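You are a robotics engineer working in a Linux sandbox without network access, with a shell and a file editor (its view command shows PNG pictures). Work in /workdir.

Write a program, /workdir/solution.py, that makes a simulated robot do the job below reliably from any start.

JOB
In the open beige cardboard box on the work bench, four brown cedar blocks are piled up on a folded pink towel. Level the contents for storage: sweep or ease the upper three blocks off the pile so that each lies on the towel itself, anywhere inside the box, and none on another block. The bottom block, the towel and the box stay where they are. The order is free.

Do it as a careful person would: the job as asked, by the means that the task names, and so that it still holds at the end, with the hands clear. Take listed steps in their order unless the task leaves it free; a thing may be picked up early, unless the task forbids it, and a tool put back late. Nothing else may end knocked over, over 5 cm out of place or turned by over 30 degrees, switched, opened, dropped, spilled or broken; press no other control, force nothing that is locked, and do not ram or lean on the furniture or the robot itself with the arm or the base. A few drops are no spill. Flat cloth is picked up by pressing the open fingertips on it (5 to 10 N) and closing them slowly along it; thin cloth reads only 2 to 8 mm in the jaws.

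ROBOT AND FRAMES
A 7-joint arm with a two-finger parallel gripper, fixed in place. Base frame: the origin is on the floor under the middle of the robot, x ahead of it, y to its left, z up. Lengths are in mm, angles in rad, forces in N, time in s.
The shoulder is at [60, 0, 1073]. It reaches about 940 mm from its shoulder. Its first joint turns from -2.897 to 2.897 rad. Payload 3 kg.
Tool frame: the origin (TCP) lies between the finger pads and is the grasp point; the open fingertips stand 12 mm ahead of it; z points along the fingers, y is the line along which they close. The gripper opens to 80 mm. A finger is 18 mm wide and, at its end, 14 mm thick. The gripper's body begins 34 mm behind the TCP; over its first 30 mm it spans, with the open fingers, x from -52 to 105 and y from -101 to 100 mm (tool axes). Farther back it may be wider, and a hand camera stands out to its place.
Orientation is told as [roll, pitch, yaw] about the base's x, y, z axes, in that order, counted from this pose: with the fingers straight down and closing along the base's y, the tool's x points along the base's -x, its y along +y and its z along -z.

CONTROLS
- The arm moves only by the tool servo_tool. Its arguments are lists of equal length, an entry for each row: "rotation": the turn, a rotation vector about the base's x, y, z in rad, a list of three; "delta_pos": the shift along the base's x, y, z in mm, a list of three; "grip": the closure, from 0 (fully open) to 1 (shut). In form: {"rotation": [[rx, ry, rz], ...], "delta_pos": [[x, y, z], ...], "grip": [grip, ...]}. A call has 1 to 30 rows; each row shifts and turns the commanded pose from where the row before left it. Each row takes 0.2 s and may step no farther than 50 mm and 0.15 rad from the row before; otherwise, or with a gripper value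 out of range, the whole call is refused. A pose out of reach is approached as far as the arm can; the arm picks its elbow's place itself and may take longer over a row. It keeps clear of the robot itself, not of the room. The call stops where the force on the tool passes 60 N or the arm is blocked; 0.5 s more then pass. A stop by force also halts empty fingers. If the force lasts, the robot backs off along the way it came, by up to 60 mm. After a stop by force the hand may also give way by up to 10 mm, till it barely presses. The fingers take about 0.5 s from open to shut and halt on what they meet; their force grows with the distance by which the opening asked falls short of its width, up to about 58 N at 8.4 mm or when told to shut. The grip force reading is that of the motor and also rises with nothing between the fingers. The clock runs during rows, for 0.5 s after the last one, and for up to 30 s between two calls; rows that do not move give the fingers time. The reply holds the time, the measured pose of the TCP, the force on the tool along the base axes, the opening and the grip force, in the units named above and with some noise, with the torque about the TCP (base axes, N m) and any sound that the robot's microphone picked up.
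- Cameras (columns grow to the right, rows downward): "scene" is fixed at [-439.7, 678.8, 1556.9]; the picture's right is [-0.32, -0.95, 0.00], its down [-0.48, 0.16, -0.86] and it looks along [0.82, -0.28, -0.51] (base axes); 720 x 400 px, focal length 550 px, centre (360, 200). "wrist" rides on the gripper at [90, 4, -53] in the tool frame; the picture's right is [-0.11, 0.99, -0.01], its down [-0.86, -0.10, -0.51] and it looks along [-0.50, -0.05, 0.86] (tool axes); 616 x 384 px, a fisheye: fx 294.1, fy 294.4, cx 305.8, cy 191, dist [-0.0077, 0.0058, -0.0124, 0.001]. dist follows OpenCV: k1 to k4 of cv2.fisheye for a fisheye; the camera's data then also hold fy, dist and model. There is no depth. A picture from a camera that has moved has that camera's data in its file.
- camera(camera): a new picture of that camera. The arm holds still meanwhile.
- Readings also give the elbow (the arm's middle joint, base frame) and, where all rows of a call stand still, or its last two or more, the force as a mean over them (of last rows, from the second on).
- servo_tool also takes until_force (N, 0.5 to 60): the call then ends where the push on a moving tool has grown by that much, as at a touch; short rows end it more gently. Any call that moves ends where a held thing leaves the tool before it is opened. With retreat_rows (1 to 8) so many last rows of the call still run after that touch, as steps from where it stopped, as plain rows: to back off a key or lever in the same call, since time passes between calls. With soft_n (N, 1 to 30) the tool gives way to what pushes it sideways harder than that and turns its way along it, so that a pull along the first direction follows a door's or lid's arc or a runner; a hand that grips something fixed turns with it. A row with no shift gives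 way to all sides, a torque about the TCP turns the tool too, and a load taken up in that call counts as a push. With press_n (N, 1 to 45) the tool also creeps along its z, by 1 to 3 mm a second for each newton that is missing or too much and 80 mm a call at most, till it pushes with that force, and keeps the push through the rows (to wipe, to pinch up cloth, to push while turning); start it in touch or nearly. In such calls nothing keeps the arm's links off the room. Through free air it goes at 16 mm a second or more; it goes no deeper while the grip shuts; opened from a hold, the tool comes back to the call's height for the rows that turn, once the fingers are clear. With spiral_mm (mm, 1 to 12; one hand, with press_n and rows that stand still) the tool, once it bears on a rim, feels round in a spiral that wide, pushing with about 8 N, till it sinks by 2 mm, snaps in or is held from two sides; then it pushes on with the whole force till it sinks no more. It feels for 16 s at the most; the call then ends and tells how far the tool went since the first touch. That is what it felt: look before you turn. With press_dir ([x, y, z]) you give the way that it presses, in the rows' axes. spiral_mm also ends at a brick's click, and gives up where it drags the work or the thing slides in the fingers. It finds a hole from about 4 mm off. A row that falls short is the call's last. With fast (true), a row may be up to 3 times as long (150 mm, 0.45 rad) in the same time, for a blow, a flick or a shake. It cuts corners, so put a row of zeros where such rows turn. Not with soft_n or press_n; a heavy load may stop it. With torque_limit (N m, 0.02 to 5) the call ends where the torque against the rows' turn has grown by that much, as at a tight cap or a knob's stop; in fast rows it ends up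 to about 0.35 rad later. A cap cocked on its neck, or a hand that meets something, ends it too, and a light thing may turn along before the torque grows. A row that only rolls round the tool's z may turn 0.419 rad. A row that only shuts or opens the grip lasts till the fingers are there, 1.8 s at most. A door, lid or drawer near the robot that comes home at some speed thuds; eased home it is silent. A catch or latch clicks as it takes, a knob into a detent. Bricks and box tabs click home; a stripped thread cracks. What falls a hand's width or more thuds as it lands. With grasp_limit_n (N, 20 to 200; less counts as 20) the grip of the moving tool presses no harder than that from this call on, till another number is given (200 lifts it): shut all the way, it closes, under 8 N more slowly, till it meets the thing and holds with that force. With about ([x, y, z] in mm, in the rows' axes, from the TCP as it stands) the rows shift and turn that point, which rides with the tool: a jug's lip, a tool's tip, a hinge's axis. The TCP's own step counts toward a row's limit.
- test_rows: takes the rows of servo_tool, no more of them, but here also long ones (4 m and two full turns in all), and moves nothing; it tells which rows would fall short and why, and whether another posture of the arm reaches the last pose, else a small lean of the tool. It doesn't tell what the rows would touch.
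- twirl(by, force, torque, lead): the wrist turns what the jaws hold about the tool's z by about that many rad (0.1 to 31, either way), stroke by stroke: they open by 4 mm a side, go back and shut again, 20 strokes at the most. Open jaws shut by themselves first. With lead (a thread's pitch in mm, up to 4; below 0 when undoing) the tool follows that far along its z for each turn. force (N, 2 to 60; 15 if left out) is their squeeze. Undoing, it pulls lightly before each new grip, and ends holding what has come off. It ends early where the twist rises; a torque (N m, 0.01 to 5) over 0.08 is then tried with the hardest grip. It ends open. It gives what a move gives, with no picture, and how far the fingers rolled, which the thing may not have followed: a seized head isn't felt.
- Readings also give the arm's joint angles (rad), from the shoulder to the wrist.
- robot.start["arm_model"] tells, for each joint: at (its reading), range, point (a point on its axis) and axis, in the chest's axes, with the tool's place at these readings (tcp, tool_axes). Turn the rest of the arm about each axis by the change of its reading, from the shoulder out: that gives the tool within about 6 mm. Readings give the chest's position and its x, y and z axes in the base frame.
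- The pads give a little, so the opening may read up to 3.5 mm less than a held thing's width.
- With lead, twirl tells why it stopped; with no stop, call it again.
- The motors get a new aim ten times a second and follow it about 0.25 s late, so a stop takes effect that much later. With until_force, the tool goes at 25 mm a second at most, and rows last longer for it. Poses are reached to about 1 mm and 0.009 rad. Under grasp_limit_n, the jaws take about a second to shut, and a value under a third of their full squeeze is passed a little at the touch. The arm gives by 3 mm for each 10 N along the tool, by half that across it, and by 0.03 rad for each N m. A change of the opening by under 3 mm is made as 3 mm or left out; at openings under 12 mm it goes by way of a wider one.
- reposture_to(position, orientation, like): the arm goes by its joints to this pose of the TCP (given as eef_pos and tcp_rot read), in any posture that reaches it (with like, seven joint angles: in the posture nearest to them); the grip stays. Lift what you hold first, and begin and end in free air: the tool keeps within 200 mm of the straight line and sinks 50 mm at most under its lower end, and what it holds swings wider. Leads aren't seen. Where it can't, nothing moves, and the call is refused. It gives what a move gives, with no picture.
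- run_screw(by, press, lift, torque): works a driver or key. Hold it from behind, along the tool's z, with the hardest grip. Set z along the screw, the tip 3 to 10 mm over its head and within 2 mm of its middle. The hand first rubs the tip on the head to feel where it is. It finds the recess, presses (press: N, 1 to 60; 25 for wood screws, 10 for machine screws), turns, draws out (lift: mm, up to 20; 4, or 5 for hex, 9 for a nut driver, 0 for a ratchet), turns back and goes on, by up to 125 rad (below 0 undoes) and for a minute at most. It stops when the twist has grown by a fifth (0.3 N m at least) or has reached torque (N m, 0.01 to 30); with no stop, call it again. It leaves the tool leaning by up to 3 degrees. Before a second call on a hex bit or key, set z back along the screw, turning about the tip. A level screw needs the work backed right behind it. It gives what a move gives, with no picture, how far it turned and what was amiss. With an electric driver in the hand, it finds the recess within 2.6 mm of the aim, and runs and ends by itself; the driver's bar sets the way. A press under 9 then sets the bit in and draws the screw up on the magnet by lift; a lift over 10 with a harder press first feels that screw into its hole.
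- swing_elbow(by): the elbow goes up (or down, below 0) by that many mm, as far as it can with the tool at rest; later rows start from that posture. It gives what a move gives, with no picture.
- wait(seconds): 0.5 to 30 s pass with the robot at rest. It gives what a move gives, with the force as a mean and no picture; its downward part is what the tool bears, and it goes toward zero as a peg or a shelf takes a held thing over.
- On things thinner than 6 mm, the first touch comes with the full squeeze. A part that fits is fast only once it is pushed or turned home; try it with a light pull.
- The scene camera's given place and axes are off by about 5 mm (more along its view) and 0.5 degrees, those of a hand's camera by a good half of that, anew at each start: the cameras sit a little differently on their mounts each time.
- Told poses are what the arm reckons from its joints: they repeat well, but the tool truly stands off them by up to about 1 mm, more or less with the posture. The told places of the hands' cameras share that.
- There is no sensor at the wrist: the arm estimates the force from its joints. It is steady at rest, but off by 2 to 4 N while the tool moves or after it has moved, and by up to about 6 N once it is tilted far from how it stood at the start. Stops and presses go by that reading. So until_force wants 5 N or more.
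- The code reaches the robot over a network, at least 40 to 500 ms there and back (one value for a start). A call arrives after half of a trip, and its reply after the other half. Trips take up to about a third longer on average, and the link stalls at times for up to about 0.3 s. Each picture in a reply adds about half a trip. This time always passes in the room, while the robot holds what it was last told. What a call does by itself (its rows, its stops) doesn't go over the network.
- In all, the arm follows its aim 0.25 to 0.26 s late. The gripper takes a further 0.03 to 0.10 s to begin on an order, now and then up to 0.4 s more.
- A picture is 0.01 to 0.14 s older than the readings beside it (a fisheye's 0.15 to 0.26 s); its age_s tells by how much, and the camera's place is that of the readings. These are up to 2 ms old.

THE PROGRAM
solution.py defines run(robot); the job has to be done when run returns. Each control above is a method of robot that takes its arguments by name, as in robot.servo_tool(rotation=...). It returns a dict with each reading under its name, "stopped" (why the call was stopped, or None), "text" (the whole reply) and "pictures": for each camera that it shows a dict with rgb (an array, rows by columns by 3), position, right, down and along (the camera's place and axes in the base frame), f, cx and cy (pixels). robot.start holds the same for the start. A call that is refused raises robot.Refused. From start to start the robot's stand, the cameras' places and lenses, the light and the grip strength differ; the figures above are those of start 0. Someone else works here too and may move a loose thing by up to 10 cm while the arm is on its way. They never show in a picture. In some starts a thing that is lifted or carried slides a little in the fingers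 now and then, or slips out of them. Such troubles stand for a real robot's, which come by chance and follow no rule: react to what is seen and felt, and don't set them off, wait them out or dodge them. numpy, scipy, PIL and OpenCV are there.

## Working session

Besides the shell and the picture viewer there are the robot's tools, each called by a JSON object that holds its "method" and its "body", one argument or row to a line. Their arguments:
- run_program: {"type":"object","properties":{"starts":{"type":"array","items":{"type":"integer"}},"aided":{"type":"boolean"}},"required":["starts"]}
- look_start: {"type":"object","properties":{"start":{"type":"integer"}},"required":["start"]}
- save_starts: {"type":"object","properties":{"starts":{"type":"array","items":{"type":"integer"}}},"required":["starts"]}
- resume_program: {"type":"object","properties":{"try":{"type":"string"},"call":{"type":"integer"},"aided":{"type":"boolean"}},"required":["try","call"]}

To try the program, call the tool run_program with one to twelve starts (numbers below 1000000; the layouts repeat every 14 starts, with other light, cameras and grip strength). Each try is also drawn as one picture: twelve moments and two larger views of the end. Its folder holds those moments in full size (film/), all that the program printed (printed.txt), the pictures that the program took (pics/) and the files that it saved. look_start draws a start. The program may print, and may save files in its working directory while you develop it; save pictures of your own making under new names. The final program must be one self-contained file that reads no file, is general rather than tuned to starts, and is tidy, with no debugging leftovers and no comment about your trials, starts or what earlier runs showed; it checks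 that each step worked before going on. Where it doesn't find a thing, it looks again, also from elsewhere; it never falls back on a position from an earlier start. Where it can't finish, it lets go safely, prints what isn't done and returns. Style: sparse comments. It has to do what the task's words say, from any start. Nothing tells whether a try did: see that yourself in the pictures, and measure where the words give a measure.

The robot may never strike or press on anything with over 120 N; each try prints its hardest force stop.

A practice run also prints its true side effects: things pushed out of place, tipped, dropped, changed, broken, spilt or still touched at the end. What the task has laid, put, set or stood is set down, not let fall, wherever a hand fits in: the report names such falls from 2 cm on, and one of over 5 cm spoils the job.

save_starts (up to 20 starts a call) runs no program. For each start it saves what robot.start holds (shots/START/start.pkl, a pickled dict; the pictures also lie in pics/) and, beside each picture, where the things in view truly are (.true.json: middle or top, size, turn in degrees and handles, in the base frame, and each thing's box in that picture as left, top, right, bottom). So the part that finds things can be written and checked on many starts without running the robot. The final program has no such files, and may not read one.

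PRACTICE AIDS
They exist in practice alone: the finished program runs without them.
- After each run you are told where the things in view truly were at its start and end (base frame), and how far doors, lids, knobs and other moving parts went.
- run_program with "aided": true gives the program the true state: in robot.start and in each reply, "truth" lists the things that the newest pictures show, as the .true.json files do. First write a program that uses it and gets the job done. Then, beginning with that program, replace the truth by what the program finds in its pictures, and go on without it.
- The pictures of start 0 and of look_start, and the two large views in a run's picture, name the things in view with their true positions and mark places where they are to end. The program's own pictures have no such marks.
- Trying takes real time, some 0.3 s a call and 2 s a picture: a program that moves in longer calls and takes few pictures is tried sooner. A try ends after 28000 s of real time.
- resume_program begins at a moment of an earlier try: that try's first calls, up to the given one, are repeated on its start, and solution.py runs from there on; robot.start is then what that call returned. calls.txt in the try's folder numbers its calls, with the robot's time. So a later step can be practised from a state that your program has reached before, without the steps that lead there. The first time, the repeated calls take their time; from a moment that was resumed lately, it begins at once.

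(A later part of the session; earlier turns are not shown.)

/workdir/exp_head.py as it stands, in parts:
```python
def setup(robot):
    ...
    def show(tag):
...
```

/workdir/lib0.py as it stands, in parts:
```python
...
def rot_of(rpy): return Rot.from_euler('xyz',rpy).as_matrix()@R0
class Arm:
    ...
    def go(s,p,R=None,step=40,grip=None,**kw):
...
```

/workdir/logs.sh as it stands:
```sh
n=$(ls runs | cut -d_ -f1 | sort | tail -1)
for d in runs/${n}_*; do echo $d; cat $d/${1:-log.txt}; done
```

{"method": "run_program", "body": {
  "starts": [0,1,3,5,6,7,8],
  "aided": true
}}

```text
start 0: the program ran to its end; ended at 136 s after 109 calls; force stops 0; side effects: none; picture: runs/011_start0/film.png
truly, at the start (base frame, mm): cedar block middle [474.0, 496.0, 968.0], turned -100.0 degrees; folded hand towel middle [474.0, 496.0, 871.0]; cedar block middle [474.0, 496.0, 947.0], turned -100.0 degrees; cedar block middle [474.0, 496.0, 927.0], turned -100.0 degrees; cedar block middle [474.0, 496.0, 907.0], turned -100.0 degrees
truly, at the end (base frame, mm): cedar block middle [395.0, 508.0, 917.0], turned -100.0 degrees; folded hand towel middle [474.0, 496.0, 871.0]; cedar block middle [419.0, 506.0, 917.0], turned -101.0 degrees; cedar block middle [484.0, 555.0, 908.0], turned -100.0 degrees; cedar block middle [473.0, 497.0, 908.0], turned -100.0 degrees; keepsake box middle [474.0, 496.0, 899.0], turned -100.0 degrees; spare bobbin middle [365.0, 702.0, 846.0], turned 33.0 degrees; thread spool middle [488.0, 775.0, 868.0], turned -25.0 degrees; spare bobbin middle [406.0, 777.0, 846.0], turned -50.0 degrees; handkerchief middle [251.0, 720.0, 840.0], its own corners [[163.0, 647.0, 840.0], [323.0, 632.0, 840.0], [339.0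, 792.0, 840.0], [179.0, 807.0, 840.0]], 100% lying open; sewing machine start key middle [672.0, 800.0, 1031.0], slid to -0.0 (shut 0.0, open 2.0); presser foot lever middle [628.0, 838.0, 1040.0], turned to 48.0 degrees (shut 0.0, open 50.0); thread spool middle [343.0, 820.0, 868.0], turned -41.0 degrees; sewing machine needle bar middle [679.0, 821.0, 1011.0], slid to 0.0 (shut 0.0, open 26.0); thread spool middle [407.0, 866.0, 868.0], turned 32.0 degrees
truly, parts that move: sewing machine start key slides from 0 (shut) to 2 (open) mm: -0 at the start, -0 to -0 on the way, -0 at the end; presser foot lever turns from 0 (shut) to 50 (open) degrees: 48 at the start, 48 to 48 on the way, 48 at the end; sewing machine needle bar slides from 0 (shut) to 26 (open) mm: 0 at the start, 0 to 0 on the way, 0 at the end; sewing machine presser foot slides from 0 (shut) to 5 (open) mm: -0 at the start, -0 to -0 on the way, -0 at the end; sewing machine presser bar slides from 0 (shut) to 13 (open) mm: 12.9 at the start, 12.9 to 12.9 on the way, 12.9 at the end
3 block(s) still on the pile, 0 off it but not flat: sweep
1 block(s) still on the pile, 2 off it but not flat: sweep
Looking again: not every block can be made out.
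Looking again: not every block can be made out.
Looking again: not every block can be made out.
Looking again: not every block can be made out.
Not done: 1 block(s) still on the pile, 2 off it but not flat (not every block can be made out).

start 1: the program ran to its end; ended at 192 s after 112 calls; force stops 0; side effects: none; picture: runs/011_start1/film.png
truly, at the start (base frame, mm): cedar block middle [447.0, 441.0, 846.0], turned -97.0 degrees; folded hand towel middle [447.0, 440.0, 765.0]; cedar block middle [447.0, 440.0, 830.0], turned -98.0 degrees; cedar block middle [447.0, 440.0, 814.0], turned -98.0 degrees; cedar block middle [447.0, 440.0, 798.0], turned -98.0 degrees; keepsake box middle [447.0, 440.0, 790.0], turned -98.0 degrees; spare bobbin middle [402.0, 628.0, 743.0], turned -26.0 degrees; spare bobbin middle [346.0, 631.0, 743.0], turned -59.0 degrees
truly, at the end (base frame, mm): cedar block middle [364.0, 454.0, 799.0], turned -98.0 degrees; folded hand towel middle [447.0, 440.0, 765.0]; cedar block middle [528.0, 432.0, 799.0], turned -99.0 degrees; cedar block middle [464.0, 497.0, 798.0], turned -97.0 degrees; cedar block middle [447.0, 442.0, 799.0], turned -96.0 degrees; keepsake box middle [447.0, 440.0, 790.0], turned -98.0 degrees; spare bobbin middle [402.0, 628.0, 743.0], turned -26.0 degrees; spare bobbin middle [346.0, 631.0, 743.0], turned -59.0 degrees; thread spool middle [351.0, 706.0, 763.0], turned -49.0 degrees; thread spool middle [450.0, 707.0, 763.0], turned 17.0 degrees; handkerchief middle [236.0, 641.0, 738.0], its own corners [[160.0, 574.0, 738.0], [303.0, 565.0, 738.0], [313.0, 708.0, 738.0], [170.0, 717.0, 738.0]], 100% lying open; sewing machine start key middle [609.0, 724.0, 908.0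], slid to -0.0 (shut 0.0, open 2.0); presser foot lever middle [568.0, 757.0, 916.0], turned to 48.0 degrees (shut 0.0, open 50.0); sewing machine needle bar middle [615.0, 743.0, 890.0], slid to 0.0 (shut 0.0, open 23.0); thread spool middle [327.0, 751.0, 763.0], turned -17.0 degrees; sewing machine presser bar middle [618.0, 764.0, 849.0], slid to 11.5 (shut 0.0, open 12.0)
truly, parts that move: presser foot lever turns from 0 (shut) to 50 (open) degrees: 48 at the start, 48 to 48 on the way, 48 at the end; sewing machine start key slides from 0 (shut) to 2 (open) mm: -0 at the start, -0 to -0 on the way, -0 at the end; sewing machine needle bar slides from 0 (shut) to 23 (open) mm: 0 at the start, 0 to 0 on the way, 0 at the end; sewing machine presser bar slides from 0 (shut) to 12 (open) mm: 11.5 at the start, 11.5 to 11.5 on the way, 11.5 at the end; sewing machine presser foot slides from 0 (shut) to 5 (open) mm: -0 at the start, -0 to -0 on the way, -0 at the end; bobbin winder start key slides from 0 (shut) to 2 (open) mm: -0 at the start, -0 to -0 on the way, -0 at the end
3 block(s) still on the pile, 0 off it but not flat: sweep
2 block(s) still on the pile, 1 off it but not flat: sweep
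1 block(s) still on the pile, 2 off it but not flat: sweep
0 block(s) still on the pile, 2 off it but not flat: tip
0 block(s) still on the pile, 1 off it but not flat: tip
Done: all four blocks lie flat on the towel.

start 3: the program ran to its end; ended at 172 s after 113 calls; force stops 0; side effects: none; picture: runs/011_start3/film.png
truly, at the start (base frame, mm): cedar block middle [427.0, 525.0, 982.0], turned -91.0 degrees; folded hand towel middle [427.0, 525.0, 887.0]; cedar block middle [427.0, 525.0, 962.0], turned -91.0 degrees; cedar block middle [427.0, 525.0, 943.0], turned -91.0 degrees
truly, at the end (base frame, mm): cedar block middle [343.0, 527.0, 925.0], turned -94.0 degrees; folded hand towel middle [427.0, 525.0, 887.0]; cedar block middle [524.0, 525.0, 924.0], turned -89.0 degrees; cedar block middle [429.0, 584.0, 923.0], turned -92.0 degrees; cedar block middle [428.0, 526.0, 925.0], turned -91.0 degrees; keepsake box middle [427.0, 525.0, 915.0], turned -91.0 degrees; spare bobbin middle [324.0, 711.0, 864.0], turned -34.0 degrees; spare bobbin middle [378.0, 744.0, 864.0], turned 29.0 degrees; food tin middle [94.0, 501.0, 905.0], turned 137.0 degrees; thread spool middle [429.0, 802.0, 887.0], turned -33.0 degrees; handkerchief middle [207.0, 731.0, 858.0], its own corners [[126.0, 659.0, 858.0], [280.0, 649.0, 858.0], [289.0, 803.0, 858.0], [135.0, 813.0, 858.0]], 100% lying open; sewing machine start key middle [608.0, 823.0, 1041.0], slid to -0.0 (shut 0.0, open 2.0); presser foot lever middle [564.0, 858.0, 1049.0], turned to 48.0 degrees (shut 0.0, open 50.0); thread spool middle [280.0, 840.0, 887.0], turned -43.0 degrees; sewing machine needle bar middle [615.0, 843.0, 1022.0], slid to 0.0 (shut 0.0, open 25.0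); thread spool middle [357.0, 885.0, 887.0], turned 40.0 degrees
truly, parts that move: sewing machine start key slides from 0 (shut) to 2 (open) mm: -0 at the start, -0 to -0 on the way, -0 at the end; presser foot lever turns from 0 (shut) to 50 (open) degrees: 48 at the start, 48 to 48 on the way, 48 at the end; sewing machine needle bar slides from 0 (shut) to 25 (open) mm: 0 at the start, 0 to 0 on the way, 0 at the end; sewing machine presser bar slides from 0 (shut) to 13 (open) mm: 12.3 at the start, 12.3 to 12.3 on the way, 12.3 at the end; sewing machine presser foot slides from 0 (shut) to 5 (open) mm: -0 at the start, -0 to -0 on the way, -0 at the end
3 block(s) still on the pile, 0 off it but not flat: sweep
2 block(s) still on the pile, 1 off it but not flat: sweep
1 block(s) still on the pile, 2 off it but not flat: sweep
0 block(s) still on the pile, 2 off it but not flat: tip
0 block(s) still on the pile, 1 off it but not flat: tip
Done: all four blocks lie flat on the towel.

start 5: the program ran to its end; ended at 103 s after 74 calls; force stops 0; side effects: none; picture: runs/011_start5/film.png
truly, at the start (base frame, mm): cedar block middle [405.0, 462.0, 903.0], turned -77.0 degrees; folded hand towel middle [405.0, 462.0, 818.0]; cedar block middle [404.0, 462.0, 886.0], turned -77.0 degrees; cedar block middle [405.0, 462.0, 869.0], turned -78.0 degrees; cedar block middle [405.0, 462.0, 851.0], turned -78.0 degrees; keepsake box middle [405.0, 462.0, 843.0], turned -77.0 degrees; spare bobbin middle [337.0, 640.0, 796.0], turned -38.0 degrees; handkerchief middle [167.0, 644.0, 791.0], its own corners [[97.0, 570.0, 791.0], [241.0, 573.0, 791.0], [238.0, 717.0, 791.0], [94.0, 714.0, 791.0]], 100% lying open; spare bobbin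 middle [319.0, 712.0, 796.0], turned 46.0 degrees; sewing machine start key middle [532.0, 761.0, 961.0], slid to -0.0 (shut 0.0, open 2.0); presser foot lever middle [489.0, 790.0, 969.0], turned to 48.0 degrees (shut 0.0, open 50.0); thread spool middle [232.0, 740.0, 817.0], turned -18.0 degrees; sewing machine needle bar middle [537.0, 779.0, 943.0], slid to 0.0 (shut 0.0, open 23.0); thread spool middle [275.0, 770.0, 817.0], turned -58.0 degrees; thread spool middle [352.0, 803.0, 817.0], turned -36.0 degrees; sewing machine presser bar middle [538.0, 802.0, 902.0], slid to 11.5 (shut 0.0, open 12.0)
truly, at the end (base frame, mm): cedar block middle [346.0, 448.0, 859.0], turned -78.0 degrees; folded hand towel middle [405.0, 462.0, 818.0]; cedar block middle [364.0, 453.0, 859.0], turned -78.0 degrees; cedar block middle [390.0, 511.0, 852.0], turned -78.0 degrees; cedar block middle [404.0, 463.0, 852.0], turned -78.0 degrees; keepsake box middle [405.0, 462.0, 843.0], turned -77.0 degrees; spare bobbin middle [337.0, 640.0, 796.0], turned -38.0 degrees; sewing machine start key middle [532.0, 761.0, 961.0], slid to -0.0 (shut 0.0, open 2.0); spare bobbin middle [319.0, 712.0, 796.0], turned 46.0 degrees; presser foot lever middle [489.0, 790.0, 969.0], turned to 48.0 degrees (shut 0.0, open 50.0); handkerchief middle [167.0, 644.0, 791.0], its own corners [[97.0, 570.0, 791.0], [241.0, 573.0, 791.0], [238.0, 717.0, 791.0], [94.0, 714.0, 791.0]], 100% lying open; sewing machine needle bar middle [537.0, 779.0, 943.0], slid to 0.0 (shut 0.0, open 23.0); thread spool middle [232.0, 740.0, 817.0], turned -18.0 degrees; thread spool middle [275.0, 770.0, 817.0], turned -58.0 degrees; sewing machine presser bar middle [538.0, 802.0, 902.0], slid to 11.5 (shut 0.0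, open 12.0); thread spool middle [352.0, 803.0, 817.0], turned -36.0 degrees
truly, parts that move: sewing machine start key slides from 0 (shut) to 2 (open) mm: -0 at the start, -0 to -0 on the way, -0 at the end; presser foot lever turns from 0 (shut) to 50 (open) degrees: 48 at the start, 48 to 48 on the way, 48 at the end; sewing machine needle bar slides from 0 (shut) to 23 (open) mm: 0 at the start, 0 to 0 on the way, 0 at the end; sewing machine presser bar slides from 0 (shut) to 12 (open) mm: 11.5 at the start, 11.5 to 11.5 on the way, 11.5 at the end; sewing machine presser foot slides from 0 (shut) to 5 (open) mm: -0 at the start, -0 to -0 on the way, -0 at the end
3 block(s) still on the pile, 0 off it but not flat: sweep
Looking again: not every block can be made out.
1 block(s) still on the pile, 2 off it but not flat: sweep
Not done: 0 block(s) still on the pile, 2 off it but not flat (there is no room for another stroke).

start 6: the program ran to its end; ended at 132 s after 96 calls; force stops 0; side effects: cedar was dropped, not set down; picture: runs/011_start6/film.png
truly, at the start (base frame, mm): cedar block middle [477.0, 522.0, 965.0], turned -79.0 degrees; folded hand towel middle [477.0, 522.0, 871.0]; cedar block middle [477.0, 522.0, 946.0], turned -79.0 degrees; cedar block middle [477.0, 522.0, 926.0], turned -79.0 degrees; cedar block middle [477.0, 522.0, 907.0], turned -79.0 degrees; keepsake box middle [477.0, 522.0, 899.0], turned -79.0 degrees
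truly, at the end (base frame, mm): cedar block middle [386.0, 504.0, 909.0], turned -79.0 degrees; folded hand towel middle [477.0, 522.0, 871.0]; cedar block middle [520.0, 490.0, 909.0], turned -146.0 degrees; cedar block middle [449.0, 589.0, 906.0], turned -79.0 degrees; cedar block middle [477.0, 523.0, 909.0], turned -78.0 degrees; keepsake box middle [477.0, 522.0, 899.0], turned -79.0 degrees; spare bobbin middle [402.0, 782.0, 847.0], turned -18.0 degrees; sewing machine start key middle [636.0, 832.0, 1032.0], slid to -0.0 (shut 0.0, open 2.0); presser foot lever middle [589.0, 866.0, 1041.0], turned to 48.0 degrees (shut 0.0, open 50.0); handkerchief middle [221.0, 717.0, 840.0], its own corners [[139.0, 638.0, 840.0], [301.0, 635.0, 840.0], [303.0, 796.0, 840.0], [142.0, 799.0, 840.0]], 100% lying open; spare bobbin middle [324.0, 793.0, 847.0], turned -64.0 degrees; thread spool middle [468.0, 834.0, 868.0], turned 6.0 degrees; thread spool middle [408.0, 840.0, 868.0], turned 38.0 degrees; sewing machine needle bar middle [642.0, 853.0, 1012.0], slid to 0.0 (shut 0.0, open 26.0)
truly, parts that move: sewing machine start key slides from 0 (shut) to 2 (open) mm: -0 at the start, -0 to -0 on the way, -0 at the end; presser foot lever turns from 0 (shut) to 50 (open) degrees: 48 at the start, 48 to 48 on the way, 48 at the end; sewing machine needle bar slides from 0 (shut) to 26 (open) mm: 0 at the start, 0 to 0 on the way, 0 at the end; sewing machine presser foot slides from 0 (shut) to 5 (open) mm: -0 at the start, -0 to -0 on the way, -0 at the end; sewing machine presser bar slides from 0 (shut) to 13 (open) mm: 12.9 at the start, 12.9 to 12.9 on the way, 12.9 at the end; bobbin winder start key slides from 0 (shut) to 2 (open) mm: -0 at the start, -0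 to -0 on the way, -0 at the end
3 block(s) still on the pile, 0 off it but not flat: sweep
2 block(s) still on the pile, 1 off it but not flat: sweep
1 block(s) still on the pile, 1 off it but not flat: sweep
0 block(s) still on the pile, 1 off it but not flat: tip
Done: all four blocks lie flat on the towel.

start 7: the program ran to its end; ended at 220 s after 164 calls; force stops 0; side effects: none; picture: runs/011_start7/film.png
truly, at the start (base frame, mm): cedar block middle [500.0, 445.0, 1012.0], turned -96.0 degrees; folded hand towel middle [500.0, 445.0, 909.0]; cedar block middle [500.0, 445.0, 990.0], turned -96.0 degrees; cedar block middle [500.0, 445.0, 968.0], turned -96.0 degrees; cedar block middle [500.0, 445.0, 946.0], turned -96.0 degrees; food packet middle [151.0, 502.0, 964.0], turned 24.0 degrees; keepsake box middle [500.0, 445.0, 938.0], turned -96.0 degrees; spare bobbin middle [440.0, 655.0, 886.0], turned 12.0 degrees; handkerchief middle [280.0, 672.0, 879.0], its own corners [[192.0, 602.0, 879.0], [351.0, 584.0, 879.0], [369.0, 743.0, 879.0], [210.0, 760.0, 879.0]], 100% lying open; spare bobbin middle [425.0, 733.0, 886.0], turned -37.0 degrees
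truly, at the end (base frame, mm): cedar block middle [415.0, 438.0, 957.0], turned -95.0 degrees; folded hand towel middle [500.0, 445.0, 909.0]; cedar block middle [412.0, 517.0, 944.0], turned -98.0 degrees; cedar block middle [506.0, 508.0, 946.0], turned -97.0 degrees; cedar block middle [500.0, 446.0, 948.0], turned -96.0 degrees; keepsake box middle [500.0, 445.0, 938.0], turned -96.0 degrees; spare bobbin middle [440.0, 655.0, 886.0], turned 12.0 degrees; food packet middle [151.0, 502.0, 964.0], turned 24.0 degrees; thread spool middle [541.0, 725.0, 909.0], turned 7.0 degrees; spare bobbin middle [425.0, 733.0, 886.0], turned -37.0 degrees; handkerchief middle [280.0, 672.0, 879.0], its own corners [[192.0, 602.0, 879.0], [351.0, 584.0, 879.0], [369.0, 743.0, 879.0], [210.0, 760.0, 879.0]], 100% lying open; sewing machine start key middle [699.0, 747.0, 1068.0], slid to -0.0 (shut 0.0, open 2.0); thread spool middle [379.0, 771.0, 909.0], turned -59.0 degrees; sewing machine needle bar middle [707.0, 767.0, 1049.0], slid to 0.0 (shut 0.0, open 26.0); thread spool middle [433.0, 825.0, 909.0], turned 23.0 degrees
truly, parts that move: sewing machine start key slides from 0 (shut) to 2 (open) mm: -0 at the start, -0 to -0 on the way, -0 at the end; presser foot lever turns from 0 (shut) to 50 (open) degrees: 48 at the start, 48 to 48 on the way, 48 at the end; sewing machine needle bar slides from 0 (shut) to 26 (open) mm: 0 at the start, 0 to 0 on the way, 0 at the end; sewing machine presser bar slides from 0 (shut) to 13 (open) mm: 12.8 at the start, 12.8 to 12.8 on the way, 12.8 at the end; sewing machine presser foot slides from 0 (shut) to 5 (open) mm: -0 at the start, -0 to -0 on the way, -0 at the end
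3 block(s) still on the pile, 0 off it but not flat: sweep
1 block(s) still on the pile, 2 off it but not flat: sweep
0 block(s) still on the pile, 2 off it but not flat: slide
0 block(s) still on the pile, 2 off it but not flat: slide
0 block(s) still on the pile, 2 off it but not flat: tip
Looking again: not every block can be made out.
Looking again: not every block can be made out.
Looking again: not every block can be made out.
Looking again: not every block can be made out.
Not done: 0 block(s) still on the pile, 2 off it but not flat (not every block can be made out).

start 8: the program ran to its end; ended at 164 s after 128 calls; force stops 0; side effects: none; picture: runs/011_start8/film.png
truly, at the start (base frame, mm): cedar block middle [432.0, 491.0, 934.0], turned -98.0 degrees; folded hand towel middle [432.0, 491.0, 839.0]; cedar block middle [432.0, 491.0, 914.0], turned -98.0 degrees; cedar block middle [432.0, 491.0, 895.0], turned -98.0 degrees; handkerchief middle [187.0, 675.0, 810.0], its own corners [[109.0, 597.0, 810.0], [265.0, 597.0, 810.0], [265.0, 753.0, 810.0], [109.0, 752.0, 810.0]], 100% lying open; cedar block middle [432.0, 491.0, 875.0], turned -98.0 degrees
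truly, at the end (base frame, mm): cedar block middle [346.0, 495.0, 877.0], turned -100.0 degrees; folded hand towel middle [432.0, 491.0, 839.0]; cedar block middle [514.0, 465.0, 877.0], turned -104.0 degrees; cedar block middle [441.0, 546.0, 876.0], turned -96.0 degrees; cedar block middle [432.0, 491.0, 877.0], turned -98.0 degrees; keepsake box middle [432.0, 491.0, 867.0], turned -98.0 degrees; spare bobbin middle [405.0, 683.0, 816.0], turned -51.0 degrees; spare bobbin middle [349.0, 714.0, 816.0], turned 37.0 degrees; sewing machine start key middle [584.0, 793.0, 994.0], slid to -0.0 (shut 0.0, open 2.0); presser foot lever middle [538.0, 825.0, 1003.0], turned to 48.0 degrees (shut 0.0, open 50.0); thread spool middle [364.0, 783.0, 837.0], turned 21.0 degrees; handkerchief middle [187.0, 675.0, 810.0], its own corners [[109.0, 597.0, 810.0], [265.0, 597.0, 810.0], [265.0, 753.0, 810.0], [109.0, 752.0, 810.0]], 100% lying open; sewing machine needle bar middle [590.0, 813.0, 975.0], slid to 0.0 (shut 0.0, open 25.0); thread spool middle [400.0, 842.0, 837.0], turned -32.0 degrees; sewing machine presser bar middle [591.0, 837.0, 931.0], slid to 12.5 (shut 0.0, open 13.0); thread spool middle [231.0, 818.0, 837.0], turned -46.0 degrees
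truly, parts that move: sewing machine start key slides from 0 (shut) to 2 (open) mm: -0 at the start, -0 to -0 on the way, -0 at the end; presser foot lever turns from 0 (shut) to 50 (open) degrees: 48 at the start, 48 to 48 on the way, 48 at the end; sewing machine needle bar slides from 0 (shut) to 25 (open) mm: 0 at the start, 0 to 0 on the way, 0 at the end; sewing machine presser bar slides from 0 (shut) to 13 (open) mm: 12.5 at the start, 12.5 to 12.5 on the way, 12.5 at the end; sewing machine presser foot slides from 0 (shut) to 5 (open) mm: -0 at the start, -0 to -0 on the way, -0 at the end
3 block(s) still on the pile, 0 off it but not flat: sweep
2 block(s) still on the pile, 1 off it but not flat: sweep
1 block(s) still on the pile, 2 off it but not flat: sweep
0 block(s) still on the pile, 2 off it but not flat: tip
0 block(s) still on the pile, 1 off it but not flat: tip
0 block(s) still on the pile, 1 off it but not flat: tip
Done: all four blocks lie flat on the towel.
```

```bash
cd /workdir && bash logs.sh; cat runs/011_start6/calls.txt | cut -c1-160 | sed -n 30,96p
```

```text
runs/011_start0
base [473.8 495.8 912.2] [52.3 37.  18.3] err [ 1.3 -1.3  3. ] towel [232. 175.   0.]
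 n4 (-1,-0,54 t3) T (0,0,56 t0)(0,0,35 t0)(0,0,15 t0)(0,0,-5 t0)
   sweep 172deg m14 -> (-52,-2,0 t0) n2 (-1,0,15 t3)(-66,-1,10 t10)(-74,-3,5 t30) T (-80,-2,5 t87)(-56,0,5 t91)(-1,0,16 t1)(-1,0,-4 t1)
   sweep 79deg m7 -> (-0,61,0 t0)runs/011_start1
base [447.2 440.5 796.3] [50.9 35.2 16.1] err [ 3.8 -0.2  0.9] towel [215. 162.   0.]
 n4 (0,1,47 t2) T (-0,1,50 t0)(-0,-0,34 t0)(-0,-0,18 t0)(-0,-0,2 t0)
   sweep 171deg m12 -> (-50,1,0 t0) n3 (-1,1,32 t1)(-53,2,10 t78) T (-51,2,13 t88)(-1,0,34 t1)(-0,1,18 t1)(-0,-0,2 t1)
   sweep -7deg m8 -> (49,2,0 t0) n2 (8,1,16 t1)(54,3,11 t81)(-54,2,10 t76) T (-51,2,13 t89)(51,2,13 t89)(8,1,18 t1)(-0,1,2 t1)
   sweep 83deg m8 -> (8,59,0 t0) n1 (1,2,1 t2)(8,63,0 t3)(53,3,11 t83)(-53,3,10 t80) T (-51,2,13 t89)(51,2,13 t89)(9,58,2 t2)(-0,2,3 t0)
   tip -8deg m14 -> (85,3,1 t0) n1 (0,2,0 t2)(85,2,2 t0)(10,59,-1 t3)(-54,2,9 t79) T (-51,2,13 t89)(81,2,3 t179)(9,58,2 t3)(-0,2,3 t1)
   tip 172deg m17 -> (-87,3,0 t0) n1 (0,1,1 t2)(-87,3,0 t2)(84,2,2 t3)(8,60,-0 t2) T (-84,2,3 t178)(81,2,3 t178)(9,58,2 t3)(-0,2,3 t0)
runs/011_start3
base [427.4 525.3 922.8] [52.4 37.  19.2] err [ 1.3 -0.1  3. ] towel [231. 174.   0.]
 n4 (-0,-0,57 t1) T (-0,-0,59 t0)(-0,-0,39 t0)(-0,-0,20 t0)(-0,-0,0 t0)
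   sweep -180deg m13 -> (-51,-1,0 t0) n3 (-4,-0,38 t4)(-53,-2,8 t78) T (-51,-2,10 t88)(-5,-0,39 t1)(-0,-0,20 t1)(-0,-0,0 t1)
   sweep -2deg m9 -> (47,-2,0 t0) n2 (1,0,19 t1)(65,1,7 t81)(-53,-1,7 t82) T (-51,-2,10 t88)(62,1,10 t89)(1,-0,20 t1)(1,-0,1 t1)
   sweep 88deg m7 -> (2,60,0 t0) n1 (1,1,0 t1)(-0,57,-0 t1)(-52,-2,7 t84)(64,1,8 t81) T (-51,-2,10 t89)(62,1,10 t90)(1,59,0 t1)(1,1,1 t1)
   tip 176deg m18 -> (-86,0,0 t0) n1 (1,1,-0 t2)(-86,1,1 t4)(-0,60,-1 t2)(64,0,8 t84) T (-84,0,2 t180)(62,1,10 t90)(1,59,0 t2)(2,1,1 t1)
   tip 1deg m8 -> (98,1,-0 t0) n1 (1,1,0 t4)(-86,1,0 t7)(-1,62,-0 t3)(100,2,1 t8) T (-84,0,2 t179)(97,1,1 t171)(1,59,0 t2)(1,1,2 t1)
runs/011_start5
base [404.6 461.8 851.6] [45.2 32.1 17.3] err [-0.  -0.9  1. ] towel [216. 161.   0.]
 n4 (-0,0,50 t1) T (0,0,51 t0)(-1,0,34 t0)(0,0,17 t0)(0,0,-1 t0)
   sweep -167deg m11 -> (-48,-1,0 t0) n2 (-1,1,16 t3)(-50,-1,11 t11)(-53,-2,10 t9) T (-60,-2,7 t88)(-42,-1,7 t90)(-2,1,17 t1)(-1,0,0 t1)
   sweep 101deg m8 -> (-0,53,0 t0) n1 (-0,1,-1 t4)(-51,-2,10 t11)(-3,51,-2 t5)(-54,-0,9 t10) T (-60,-2,7 t89)(-42,-0,7 t90)(-4,51,0 t1)(-0,1,0 t1)
runs/011_start6
 [short [-3.5 -2.9 -0.7] None {'rest': 2} ]
base [477.3 521.9 907.3] [53.6 37.3 19. ] err [-0.7 -0.   1.5] towel [240. 182.   0.]
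 n4 (-1,1,55 t2) T (-0,0,58 t0)(-0,0,39 t0)(-0,0,19 t0)(-0,0,-0 t0)
   sweep -169deg m14 -> (-52,0,0 t0) n3 (-12,1,37 t1)(-57,-0,8 t79) T (-54,-1,11 t88)(-13,-1,38 t3)(-1,0,19 t3)(-0,0,-0 t3)
   sweep -18deg m4 -> (42,-29,0 t0) n2 (-1,1,18 t3)(35,-39,-0 t0)(-56,0,8 t83) T (-54,-1,11 t88)(36,-40,2 t2)(-0,1,20 t1)(-0,0,1 t1)
   sweep 107deg m7 -> (-8,62,0 t0) n1 (-0,1,-1 t3)(35,-41,-0 t3)(-56,-1,7 t85)(-16,74,-2 t11) T (-54,-1,11 t88)(36,-39,2 t1)(-15,71,-0 t9)(-0,1,1 t1)
   tip -169deg m23 -> (-90,-1,-1 t0) n1 (-0,1,-1 t4)(35,-40,0 t3)(-97,-0,0 t1)(-16,73,-3 t9) T (-93,-0,2 t179)(36,-39,2 t1)(-15,71,-1 t10)(-0,1,2 t0)
runs/011_start7
 [short [533.6 154.8  -0.9] None {'rest': 2} ]
 [short [447.1 179.4  -0.9] None {'rest': 2} ]
 [short [529.  134.6  -0.9] None {'rest': 2} ]
 [short [443.2 161.9  -0.9] None {'rest': 2} ]
 [short [538.5 179.7  -0.9] None {'rest': 2} ]
 [short [451.  200.9  -0.9] None {'rest': 2} ]
base [499.4 444.5 946.7] [56.4 39.6 21.2] err [ 0.4 -0.3  2. ] towel [235. 178.   0.]
 n4 (0,0,63 t3) T (1,1,65 t0)(1,1,43 t0)(1,1,21 t0)(1,1,-1 t0)
   sweep 175deg m12 -> (-52,-0,0 t0) n2 (-1,0,20 t4)(-75,-2,13 t19)(-64,-1,6 t82) T (-84,1,10 t87)(-59,-1,9 t91)(1,1,22 t1)(1,1,0 t1)
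   sweep 83deg m7 -> (1,64,0 t0) n1 (-1,1,-1 t1)(-62,0,6 t85)(-1,64,-2 t3)(-83,1,8 t88) T (-84,1,9 t87)(-59,-1,9 t92)(1,64,0 t2)(1,1,1 t1)
   slide 85deg m2 -> (-63,67,6 t85) n1 (-2,2,-1 t0)(-87,1,7 t84)(-2,67,-4 t5)(-62,63,3 t89) T (-85,1,10 t89)(-59,63,6 t91)(1,65,-2 t5)(0,2,1 t2)
   slide -96deg m22 -> (-87,-19,7 t84) n1 (-2,2,-2 t2)(-85,-15,8 t85)(-2,66,-3 t6)(-61,62,4 t87) T (-83,-16,10 t89)(-59,62,6 t90)(-0,64,-2 t5)(0,2,1 t2)
   tip 176deg m15 -> (-96,61,-2 t0) [short [545.6 168.3  -1. ] None {'rest': 2} ]
runs/011_start8
base [432.2 491.5 876.7] [49.  34.4 19.1] err [-0.6 -1.  -0.4] towel [229. 172.   0.]
 n4 (-0,-0,56 t2) T (-0,-0,57 t0)(-0,-0,37 t0)(-0,-0,18 t0)(-0,-0,-2 t0)
   sweep 175deg m15 -> (-50,-2,0 t0) n3 (-2,-0,37 t1)(-48,-8,5 t84) T (-46,-8,7 t87)(-2,-1,38 t1)(-0,-0,18 t1)(-0,-0,-2 t1)
   sweep -9deg m12 -> (48,-2,0 t0) n2 (-1,-1,18 t2)(-48,-9,4 t84)(55,-13,5 t85) T (-46,-8,7 t88)(53,-13,7 t88)(-0,-0,18 t0)(-0,-0,-1 t0)
   sweep 81deg m6 -> (1,56,0 t0) n1 (-1,0,-1 t2)(1,56,-2 t5)(55,-13,5 t85)(-47,-8,5 t86) T (-46,-8,7 t88)(54,-13,7 t89)(1,55,-1 t1)(-0,-0,-1 t1)
   tip -14deg m14 -> (87,-17,-1 t0) n1 (-1,0,-2 t6)(87,-16,-1 t6)(1,57,-3 t6)(-47,-8,5 t86) T (-46,-8,7 t88)(85,-16,0 t179)(1,55,-1 t1)(-0,-0,-1 t1)
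   tip 171deg m8 -> (-79,-7,-2 t0) n1 (-0,-0,-1 t2)(-71,-7,7 t69)(1,57,-2 t6)(87,-17,-2 t2) T (-70,-7,9 t122)(85,-16,0 t179)(2,55,-1 t1)(-0,-0,0 t1)
   tip 170deg m17 -> (-95,-6,-1 t0) n1 (-0,-0,-2 t3)(-88,-7,-2 t5)(88,-17,-2 t12)(1,56,-3 t6) T (-86,-7,0 t179)(85,-16,0 t179)(2,55,-1 t1)(-0,-0,0 t1)
30 40.6 s servo_tool
31 40.7 s camera
32 44.1 s servo_tool
33 44.3 s camera
34 46.0 s servo_tool
35 48.0 s servo_tool
36 49.2 s servo_tool
37 50.2 s servo_tool
38 52.3 s servo_tool
39 52.6 s camera
40 54.2 s servo_tool
41 54.4 s camera
42 55.9 s servo_tool
43 56.1 s camera
44 57.7 s servo_tool
45 57.8 s camera
46 59.4 s servo_tool
47 59.6 s camera
48 63.8 s servo_tool
49 63.9 s camera
50 65.7 s servo_tool
51 68.4 s servo_tool
52 69.4 s servo_tool
53 70.7 s servo_tool
54 73.2 s servo_tool
55 73.3 s camera
56 74.9 s servo_tool
57 75.0 s camera
58 76.6 s servo_tool
59 76.8 s camera
60 78.3 s servo_tool
61 78.5 s camera
62 80.0 s servo_tool
63 80.2 s camera
64 86.2 s servo_tool
65 86.4 s camera
66 88.2 s servo_tool
67 91.6 s servo_tool
68 92.7 s servo_tool
69 94.2 s servo_tool
70 97.9 s servo_tool
71 98.0 s camera
72 99.6 s servo_tool
73 99.8 s camera
74 101.3 s servo_tool
75 101.5 s camera
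76 103.0 s servo_tool
77 103.2 s camera
78 104.8 s servo_tool
79 104.9 s camera
80 109.8 s servo_tool
81 110.0 s camera
82 111.8 s servo_tool
83 115.2 s servo_tool
84 117.3 s servo_tool
85 118.8 s servo_tool
86 120.8 s servo_tool
87 121.0 s camera
88 122.6 s servo_tool
89 122.7 s camera
90 124.3 s servo_tool
91 124.4 s camera
92 126.0 s servo_tool
93 126.2 s camera
94 127.7 s servo_tool
95 127.9 s camera
96 132.2 s servo_tool
```

View /workdir/runs/011_start6/film.png

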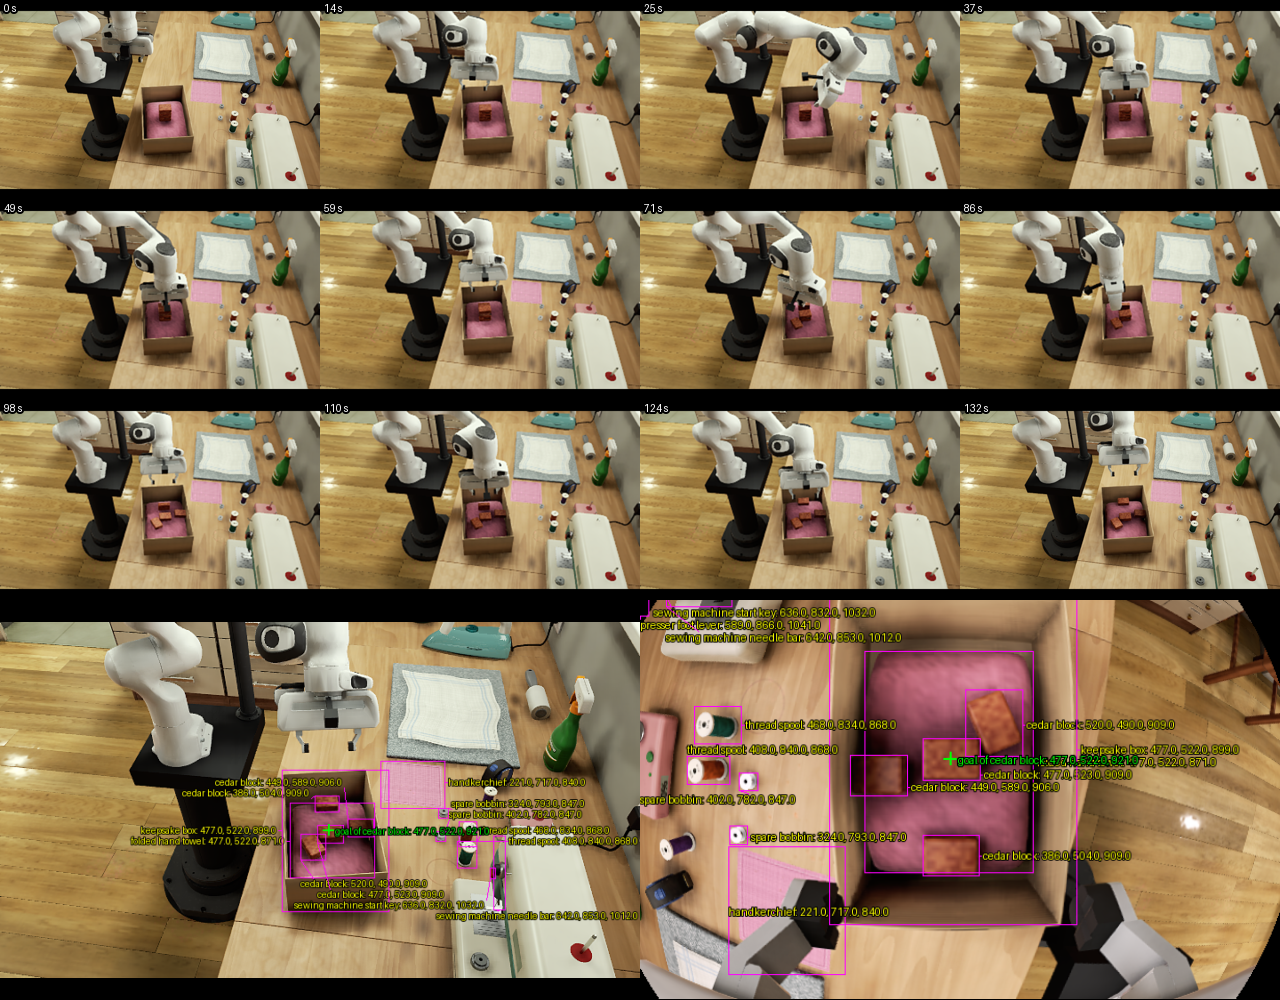

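```bash
cd /workdir && ls runs | tr '\n' ' '; echo; cat exp_head.py; for n in 003 004 005 006 007 008; do d=$(ls -d runs/${n}_* | head -1); echo "== $d"; ls $d | tr '\n' ' '; done; python3 -c "import mujoco" 2>&1; which gcc g++ cc
```

```text
002_start0 002_start10 002_start4 003_start4 004_start1 004_start10 004_start4 004_start7 004_start8 005_start18 005_start32 005_start4 005_start46 006_start4 007_start4 008_start4 009_start10 009_start11 009_start2 009_start4 009_start46 009_start5 009_start7 009_start9 010_start2 010_start4 010_start9 011_start0 011_start1 011_start3 011_start5 011_start6 011_start7 011_start8 
def setup(robot):
    g=globals()
    a=Arm(robot); log=open('log.txt','w')
    B=blocks(robot.start); top=B[-1]; L,W,H=top['size']; c=np.array(top['centre'])
    yaw=np.radians(top['yaw']+90); u=np.array([np.cos(yaw),np.sin(yaw),0]); v=np.array([-u[1],u[0],0]); Z=np.array([0,0,1.])
    ztop=top['foot_top_z'][1]; c[2]=0
    R=rot_of([0,0,yaw])
    a.go([*a.p[:2],max(a.p[2],ztop+120)])
    r=a.go(c+Z*(ztop+100),R)
    r=robot.camera(camera='wrist'); B=blocks(r); top=B[-1]
    if np.linalg.norm(c[:2]-top['centre'][:2])>3: print('MOVED',c,top)
    c=np.array(top['centre']);c[2]=0
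    H=(B[-1]['centre'][2]-B[0]['centre'][2])/3; z0=ztop-4*H
    print('size',L,W,H,file=log)
    def show(tag):
        r=a.last
        p=np.array(r['eef_pos'])-c
        s=f"{tag} tcp {p@u:.1f} {p@v:.1f} tip{p[2]-12-z0:.1f} |"
        for b in [x for x in r['truth'] if x['name']=='cedar block']:
            q=np.array(b['centre'])-c
            s+=f" ({q@u:.0f},{q@v:.0f},{q[2]-z0:.0f} t{b['tilt']} y{b['yaw']-top['yaw']:.0f})"
        for l in r['text'].split('\n'):
            if 'sound' in l or 'hear' in l: s+=' '+l
        print(s,file=log,flush=True)
    g.update(locals())
== runs/003_start4
calls.txt film film.png log.txt pics printed.txt solution.py == runs/004_start1
calls.txt film film.png log.txt pics printed.txt solution.py == runs/005_start18
calls.txt film film.png log.txt pics printed.txt solution.py == runs/006_start4
calls.txt film film.png log.txt pics printed.txt solution.py == runs/007_start4
calls.txt film film.png log.txt pics printed.txt solution.py == runs/008_start4
calls.txt film film.png log.txt pics printed.txt solution.py which: no gcc in (/usr/local/sbin:/usr/local/bin:/usr/sbin:/usr/bin:/sbin:/bin)
which: no g++ in (/usr/local/sbin:/usr/local/bin:/usr/sbin:/usr/bin:/sbin:/bin)
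which: no cc in (/usr/local/sbin:/usr/local/bin:/usr/sbin:/usr/bin:/sbin:/bin)
```

```bash
cd /workdir && cat lib0.py; for d in 003_start4 005_start4 006_start4 007_start4 008_start4; do echo "== $d"; sed -n '/^def run/,$p' runs/$d/solution.py | cut -c1-200; cut -c1-170 runs/$d/log.txt | head -24; done
```

```text
import numpy as np, json
from scipy.spatial.transform import Rotation as Rot
R0=np.diag([-1.,1,-1])
def rot_of(rpy): return Rot.from_euler('xyz',rpy).as_matrix()@R0
class Arm:
    def __init__(s,robot):
        s.r=robot; s.last=robot.start; s.grip=1-robot.start['grip_width']/80.
        s.grip=float(np.clip(s.grip,0,1))
        s.p=np.array(s.last['eef_pos'],float); s.R=rot_of(s.last['tcp_rot'])
    def go(s,p,R=None,step=40,grip=None,**kw):
        if R is None: R=s.R
        if grip is not None: s.grip=grip
        p=np.array(p,float)
        p0=np.array(s.last['eef_pos'],float); Rc=rot_of(s.last['tcp_rot'])
        d=p-p0; rv=Rot.from_matrix(R@Rc.T).as_rotvec()
        n=int(max(1,np.ceil(np.linalg.norm(d)/step),np.ceil(np.linalg.norm(rv)/0.13)))
        k=n
        while k>0:
            m=min(k,30);k-=m
            s.last=s.r.servo_tool(rotation=[(rv/n).tolist()]*m,delta_pos=[(d/n).tolist()]*m,grip=[s.grip]*m,**kw)
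            if s.last['stopped']: print('STOP',s.last['stopped']);break
        s.R=R
        return s.last
def blocks(rep):
    t=rep['truth']
    if isinstance(t,dict): t=t.get('things',t)
    return sorted([x for x in t if x['name']=='cedar block'],key=lambda x:x['centre'][2])
== 003_start4
def run(robot):
    a=Arm(robot); log=open('log.txt','w')
    B=blocks(robot.start); top=B[-1]; L,W,H=top['size']; c=np.array(top['centre'])
    yaw=np.radians(top['yaw']+90); u=np.array([np.cos(yaw),np.sin(yaw),0]); v=np.array([-u[1],u[0],0]); Z=np.array([0,0,1.])
    ztop=top['foot_top_z'][1]; H=(B[-1]['centre'][2]-B[-3]['centre'][2])/2
    c[2]=0; z0=ztop-4*H
    def show(tag,r):
        p=np.array(r['eef_pos'])-c
        s=f"{tag} tcp {p@u:.0f} {p@v:.0f} tip{p[2]-12-z0:.0f} |"
        for b in [x for x in r['truth'] if x['name']=='cedar block']:
            q=np.array(b['centre'])-c
            s+=f" ({q@u:.0f},{q@v:.0f},{q[2]-z0:.0f} t{b['tilt']} y{b['yaw']-top['yaw']:.0f})"
        print(s,file=log,flush=True)
    R=rot_of([0,0,yaw])
    a.go([*a.p[:2],max(a.p[2],ztop+120)])
    r=a.go(c+Z*(ztop+100),R)
    robot.camera(camera='wrist')
    for k,d in enumerate((u,-u,v)):
        half=(W if k<2 else L)/2; f=9 if k<2 else 14
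        z=ztop-H*(k+1)+5+12
        s=c-d*(half+f+8)
        a.go(s+Z*(ztop+30),grip=1.0)
        r=a.go(s+Z*z,step=15)
        for x in np.arange(4,2*half+15,4):
            r=a.go(s+d*x+Z*z,step=5); show(k,r)
        a.go(c+Z*(ztop+80),grip=0)
        r=robot.camera(camera='wrist'); show('end',r)
0 tcp -31 1 tip69 | (0,0,75 t0 y0) (0,0,53 t0 y0) (0,0,32 t0 y0) (0,0,10 t0 y0)
0 tcp -27 -1 tip69 | (0,0,75 t0 y0) (0,0,53 t0 y0) (0,0,32 t0 y0) (0,0,10 t0 y0)
0 tcp -23 1 tip69 | (4,-0,75 t3 y0) (3,-0,53 t3 y0) (1,-0,31 t2 y0) (1,-0,10 t2 y0)
0 tcp -19 -0 tip70 | (8,1,74 t6 y0) (5,1,52 t6 y0) (3,-0,31 t6 y0) (1,-0,9 t6 y0)
0 tcp -15 0 tip70 | (13,0,72 t9 y0) (9,1,51 t9 y0) (4,-0,30 t9 y0) (0,0,8 t9 y0)
0 tcp -11 0 tip70 | (16,-1,71 t12 y0) (11,-1,50 t12 y0) (5,-0,29 t12 y0) (0,0,8 t12 y0)
0 tcp -7 -1 tip69 | (24,-1,68 t15 y1) (17,-1,48 t15 y1) (6,-0,28 t15 y0) (0,0,7 t15 y0)
0 tcp -3 1 tip70 | (39,-3,63 t21 y0) (31,-3,43 t21 y0) (7,-1,28 t19 y0) (0,0,7 t19 y0)
0 tcp 1 0 tip70 | (108,-6,18 t101 y-2) (63,-4,19 t90 y-1) (5,-1,29 t12 y-1) (-0,-1,8 t12 y-1)
0 tcp 5 0 tip70 | (108,-6,18 t101 y-2) (63,-4,19 t90 y-1) (4,-1,29 t12 y-1) (-0,-1,8 t12 y-1)
0 tcp 9 -1 tip69 | (108,-6,18 t101 y-2) (63,-4,19 t90 y-1) (4,-1,29 t12 y-1) (-0,-1,8 t12 y-1)
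0 tcp 12 1 tip70 | (108,-6,18 t101 y-2) (63,-4,19 t90 y-1) (4,-1,29 t12 y-1) (-0,-1,8 t12 y-1)
== 005_start4
def run(robot):
    setup(robot)
    print(os.getcwd(), os.path.exists('/workdir/lib0.py'))
    slope=0.25
    for k,d in enumerate((u,-u)):
        half=W/2; f=9
        z=ztop-H*(k+1)+H*0.42+12
        s=c-d*(half+f+20)
        a.go(s+Z*(ztop+30),grip=1.0)
        r=a.go(s+Z*(z-20*slope),step=15); show('pre')
        r=a.go(c+d*(half-f+15)+Z*(z+slope*(W+15)),step=45); show(k)
        if k==0:a.go(np.array(r['eef_pos'])+Z*20)
size 51.0 36.0 21.666666666666668
pre tcp -46.8 0.6 tip68.6 | (0,0,76 t0 y0) (0,0,54 t0 y0) (0,0,33 t0 y0) (0,0,11 t0 y0)
0 tcp 24.6 -0.2 tip87.0 | (81,-0,20 t89 y0) (59,-0,20 t90 y0) (1,-0,34 t1 y0) (1,-0,12 t1 y0)
pre tcp 47.2 0.1 tip47.0 | (81,-0,20 t89 y0) (59,-0,20 t90 y0) (1,-0,34 t1 y0) (1,-0,12 t1 y0)
1 tcp -24.6 -0.3 tip65.3 | (81,-0,20 t89 y0) (59,-0,20 t90 y0) (1,-0,34 t1 y0) (1,-0,12 t1 y0)
== 006_start4
def run(robot):
    var=int(os.path.basename(os.getcwd())[:3])-6
    setup(robot)
    print('variant',var,file=log)
    for k,d in enumerate((u,-u)):
        half=W/2; f=9
        z=ztop-H*(k+1)+H*0.35+12
        if var<2:
            s=c-d*(half+f+45)
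            a.go(s+Z*(ztop+30),grip=1.0)
            r=a.go(s+Z*z,step=15); show('pre')
            r=a.go(c+d*(half-f+18)+Z*z,step=(50,100)[var],fast=var==1); show(k)
        else:
            ang=np.radians(35); dd=Rot.from_rotvec(Z*ang).apply(d); Rr=rot_of([0,0,yaw+ang])
            s=c-dd*(32+f+20)
            a.go(s+Z*(ztop+30),Rr,grip=1.0)
            r=a.go(s+Z*z,step=15); show('pre')
            r=a.go(c+dd*(half-f+15)+Z*z,step=45); show(k)
        if k==0:a.go(np.array(r['eef_pos'])+Z*20)
size 51.0 36.0 21.666666666666668
variant 0
pre tcp -71.8 0.8 tip72.3 | (0,0,76 t0 y0) (0,0,54 t0 y0) (0,0,33 t0 y0) (0,0,11 t0 y0)
0 tcp 27.1 -0.6 tip72.9 | (86,1,21 t88 y0) (59,2,20 t90 y-1) (0,0,34 t1 y0) (0,0,12 t1 y0)
pre tcp 72.0 0.5 tip51.7 | (87,1,20 t88 y0) (60,2,20 t91 y-1) (0,0,34 t1 y0) (0,0,12 t1 y0)
1 tcp -26.6 -0.1 tip50.4 | (87,1,20 t88 y0) (60,2,20 t91 y-1) (0,0,34 t1 y0) (0,0,12 t1 y0)
== 007_start4
def run(robot):
    var=int(os.path.basename(os.getcwd())[:3])-6
    setup(robot)
    print('variant',var,file=log)
    for k,d in enumerate((u,-u)):
        half=W/2; f=9
        z=ztop-H*(k+1)+H*0.35+12
        if var<2:
            s=c-d*(half+f+45)
            a.go(s+Z*(ztop+30),grip=1.0)
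            r=a.go(s+Z*z,step=15); show('pre')
            r=a.go(c+d*(half-f+18)+Z*z,step=(50,100)[var],fast=var==1); show(k)
        else:
            ang=np.radians(35); dd=Rot.from_rotvec(Z*ang).apply(d); Rr=rot_of([0,0,yaw+ang])
            s=c-dd*(32+f+20)
            a.go(s+Z*(ztop+30),Rr,grip=1.0)
            r=a.go(s+Z*z,step=15); show('pre')
            r=a.go(c+dd*(half-f+15)+Z*z,step=45); show(k)
        if k==0:a.go(np.array(r['eef_pos'])+Z*20)
size 51.0 36.0 21.666666666666668
variant 1
pre tcp -71.8 0.8 tip72.3 | (0,0,76 t0 y0) (0,0,54 t0 y0) (0,0,33 t0 y0) (0,0,11 t0 y0)
0 tcp 27.2 -1.0 tip72.4 | (109,2,19 t103 y-1) (3,-0,55 t1 y-2) (1,-0,33 t1 y-1) (-1,0,11 t1 y0)
pre tcp 72.3 0.0 tip51.1 | (109,2,19 t102 y-1) (3,-0,55 t1 y-2) (1,-0,33 t1 y-1) (-1,0,11 t1 y0)
1 tcp -26.1 0.6 tip51.2 | (109,2,19 t102 y-1) (-79,2,21 t89 y3) (0,0,34 t0 y0) (0,0,12 t0 y0)
== 008_start4
def run(robot):
    var=int(os.path.basename(os.getcwd())[:3])-6
    setup(robot)
    print('variant',var,file=log)
    for k,d in enumerate((u,-u)):
        half=W/2; f=9
        z=ztop-H*(k+1)+H*0.35+12
        if var<2:
            s=c-d*(half+f+45)
            a.go(s+Z*(ztop+30),grip=1.0)
            r=a.go(s+Z*z,step=15); show('pre')
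            r=a.go(c+d*(half-f+18)+Z*z,step=(50,100)[var],fast=var==1); show(k)
        else:
            ang=np.radians(35); dd=Rot.from_rotvec(Z*ang).apply(d); Rr=rot_of([0,0,yaw+ang])
            s=c-dd*(32+f+20)
            a.go(s+Z*(ztop+30),Rr,grip=1.0)
            r=a.go(s+Z*z,step=15); show('pre')
            r=a.go(c+dd*(half-f+15)+Z*z,step=45); show(k)
        if k==0:a.go(np.array(r['eef_pos'])+Z*20)
size 51.0 36.0 21.666666666666668
variant 2
pre tcp -49.7 -34.5 tip72.5 | (0,0,76 t0 y0) (0,0,54 t0 y0) (0,0,33 t0 y0) (0,0,11 t0 y0)
0 tcp 20.2 13.7 tip72.6 | (46,55,20 t89 y16) (0,1,55 t1 y1) (0,1,33 t1 y0) (0,1,11 t1 y0)
pre tcp 50.2 35.0 tip50.8 | (46,55,20 t89 y16) (0,1,55 t1 y1) (0,1,33 t1 y0) (0,1,11 t1 y0)
1 tcp -20.1 -13.9 tip51.0 | (46,55,20 t90 y15) (-47,-46,20 t89 y20) (0,0,34 t0 y1) (0,0,12 t0 y1)
```

```bash
cd /workdir && cat > e1.py <<'EOF'
def align(n=4):
    for ang,size in ((0,L),(np.pi/2,W)):
        Rr=rot_of([0,0,yaw+np.pi/2+ang+np.pi/2*(1 if ang==0 else -1)])
        a.go(np.array(a.last['eef_pos'])*[1,1,0]+Z*(ztop+30))
        a.go(c+Z*(ztop+30),Rr,grip=0)
        a.go(c+Z*(ztop-32),step=15)
        for w in np.linspace(80,size+1,4): a.go(c+Z*(ztop-32),grip=1-w/80)
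        a.go(c+Z*(ztop-32),grip=0)
    a.go(c+Z*(ztop+30)); 
def probe(tag,d,half,depth,h=0.42,back=False,tilt=0,off=0,step=49):
    side=np.cross(Z,d); ang=np.arctan2(d[1],d[0])+(np.pi/2 if back else 0); ang=0.9+(ang-0.9)%np.pi
    Rr=Rot.from_rotvec(-side*tilt).as_matrix()@rot_of([0,0,ang])
    f=14 if back else 9
    lead=Rot.from_rotvec(-side*tilt).apply(d*f-Z*12)
    z=ztop-H+H*h
    s=c-d*(half+30)+side*off-lead
    a.go(s+Z*(ztop+20),Rr,grip=1.0); a.go(s+Z*z,step=15); show('   pre')
    a.go(s+d*(30+depth)+Z*z,step=step); show(tag)
    a.go(s+d*20+Z*z)
    align()
def run(robot):
    setup(robot)
    probe('xface',u,W/2,10)
    probe('back',-u,W/2,10,back=True)
    probe('high',u,W/2,10,h=0.8)
    probe('tilt',-u,W/2,10,h=0.55,tilt=0.35)
    probe('v',v,L/2,12)
    probe('vslow',-v,L/2,12,step=3)
    probe('off',u,W/2,12,off=30)
EOF
cat lib0.py exp_head.py e1.py > solution.py
```

```text
(no output)
```

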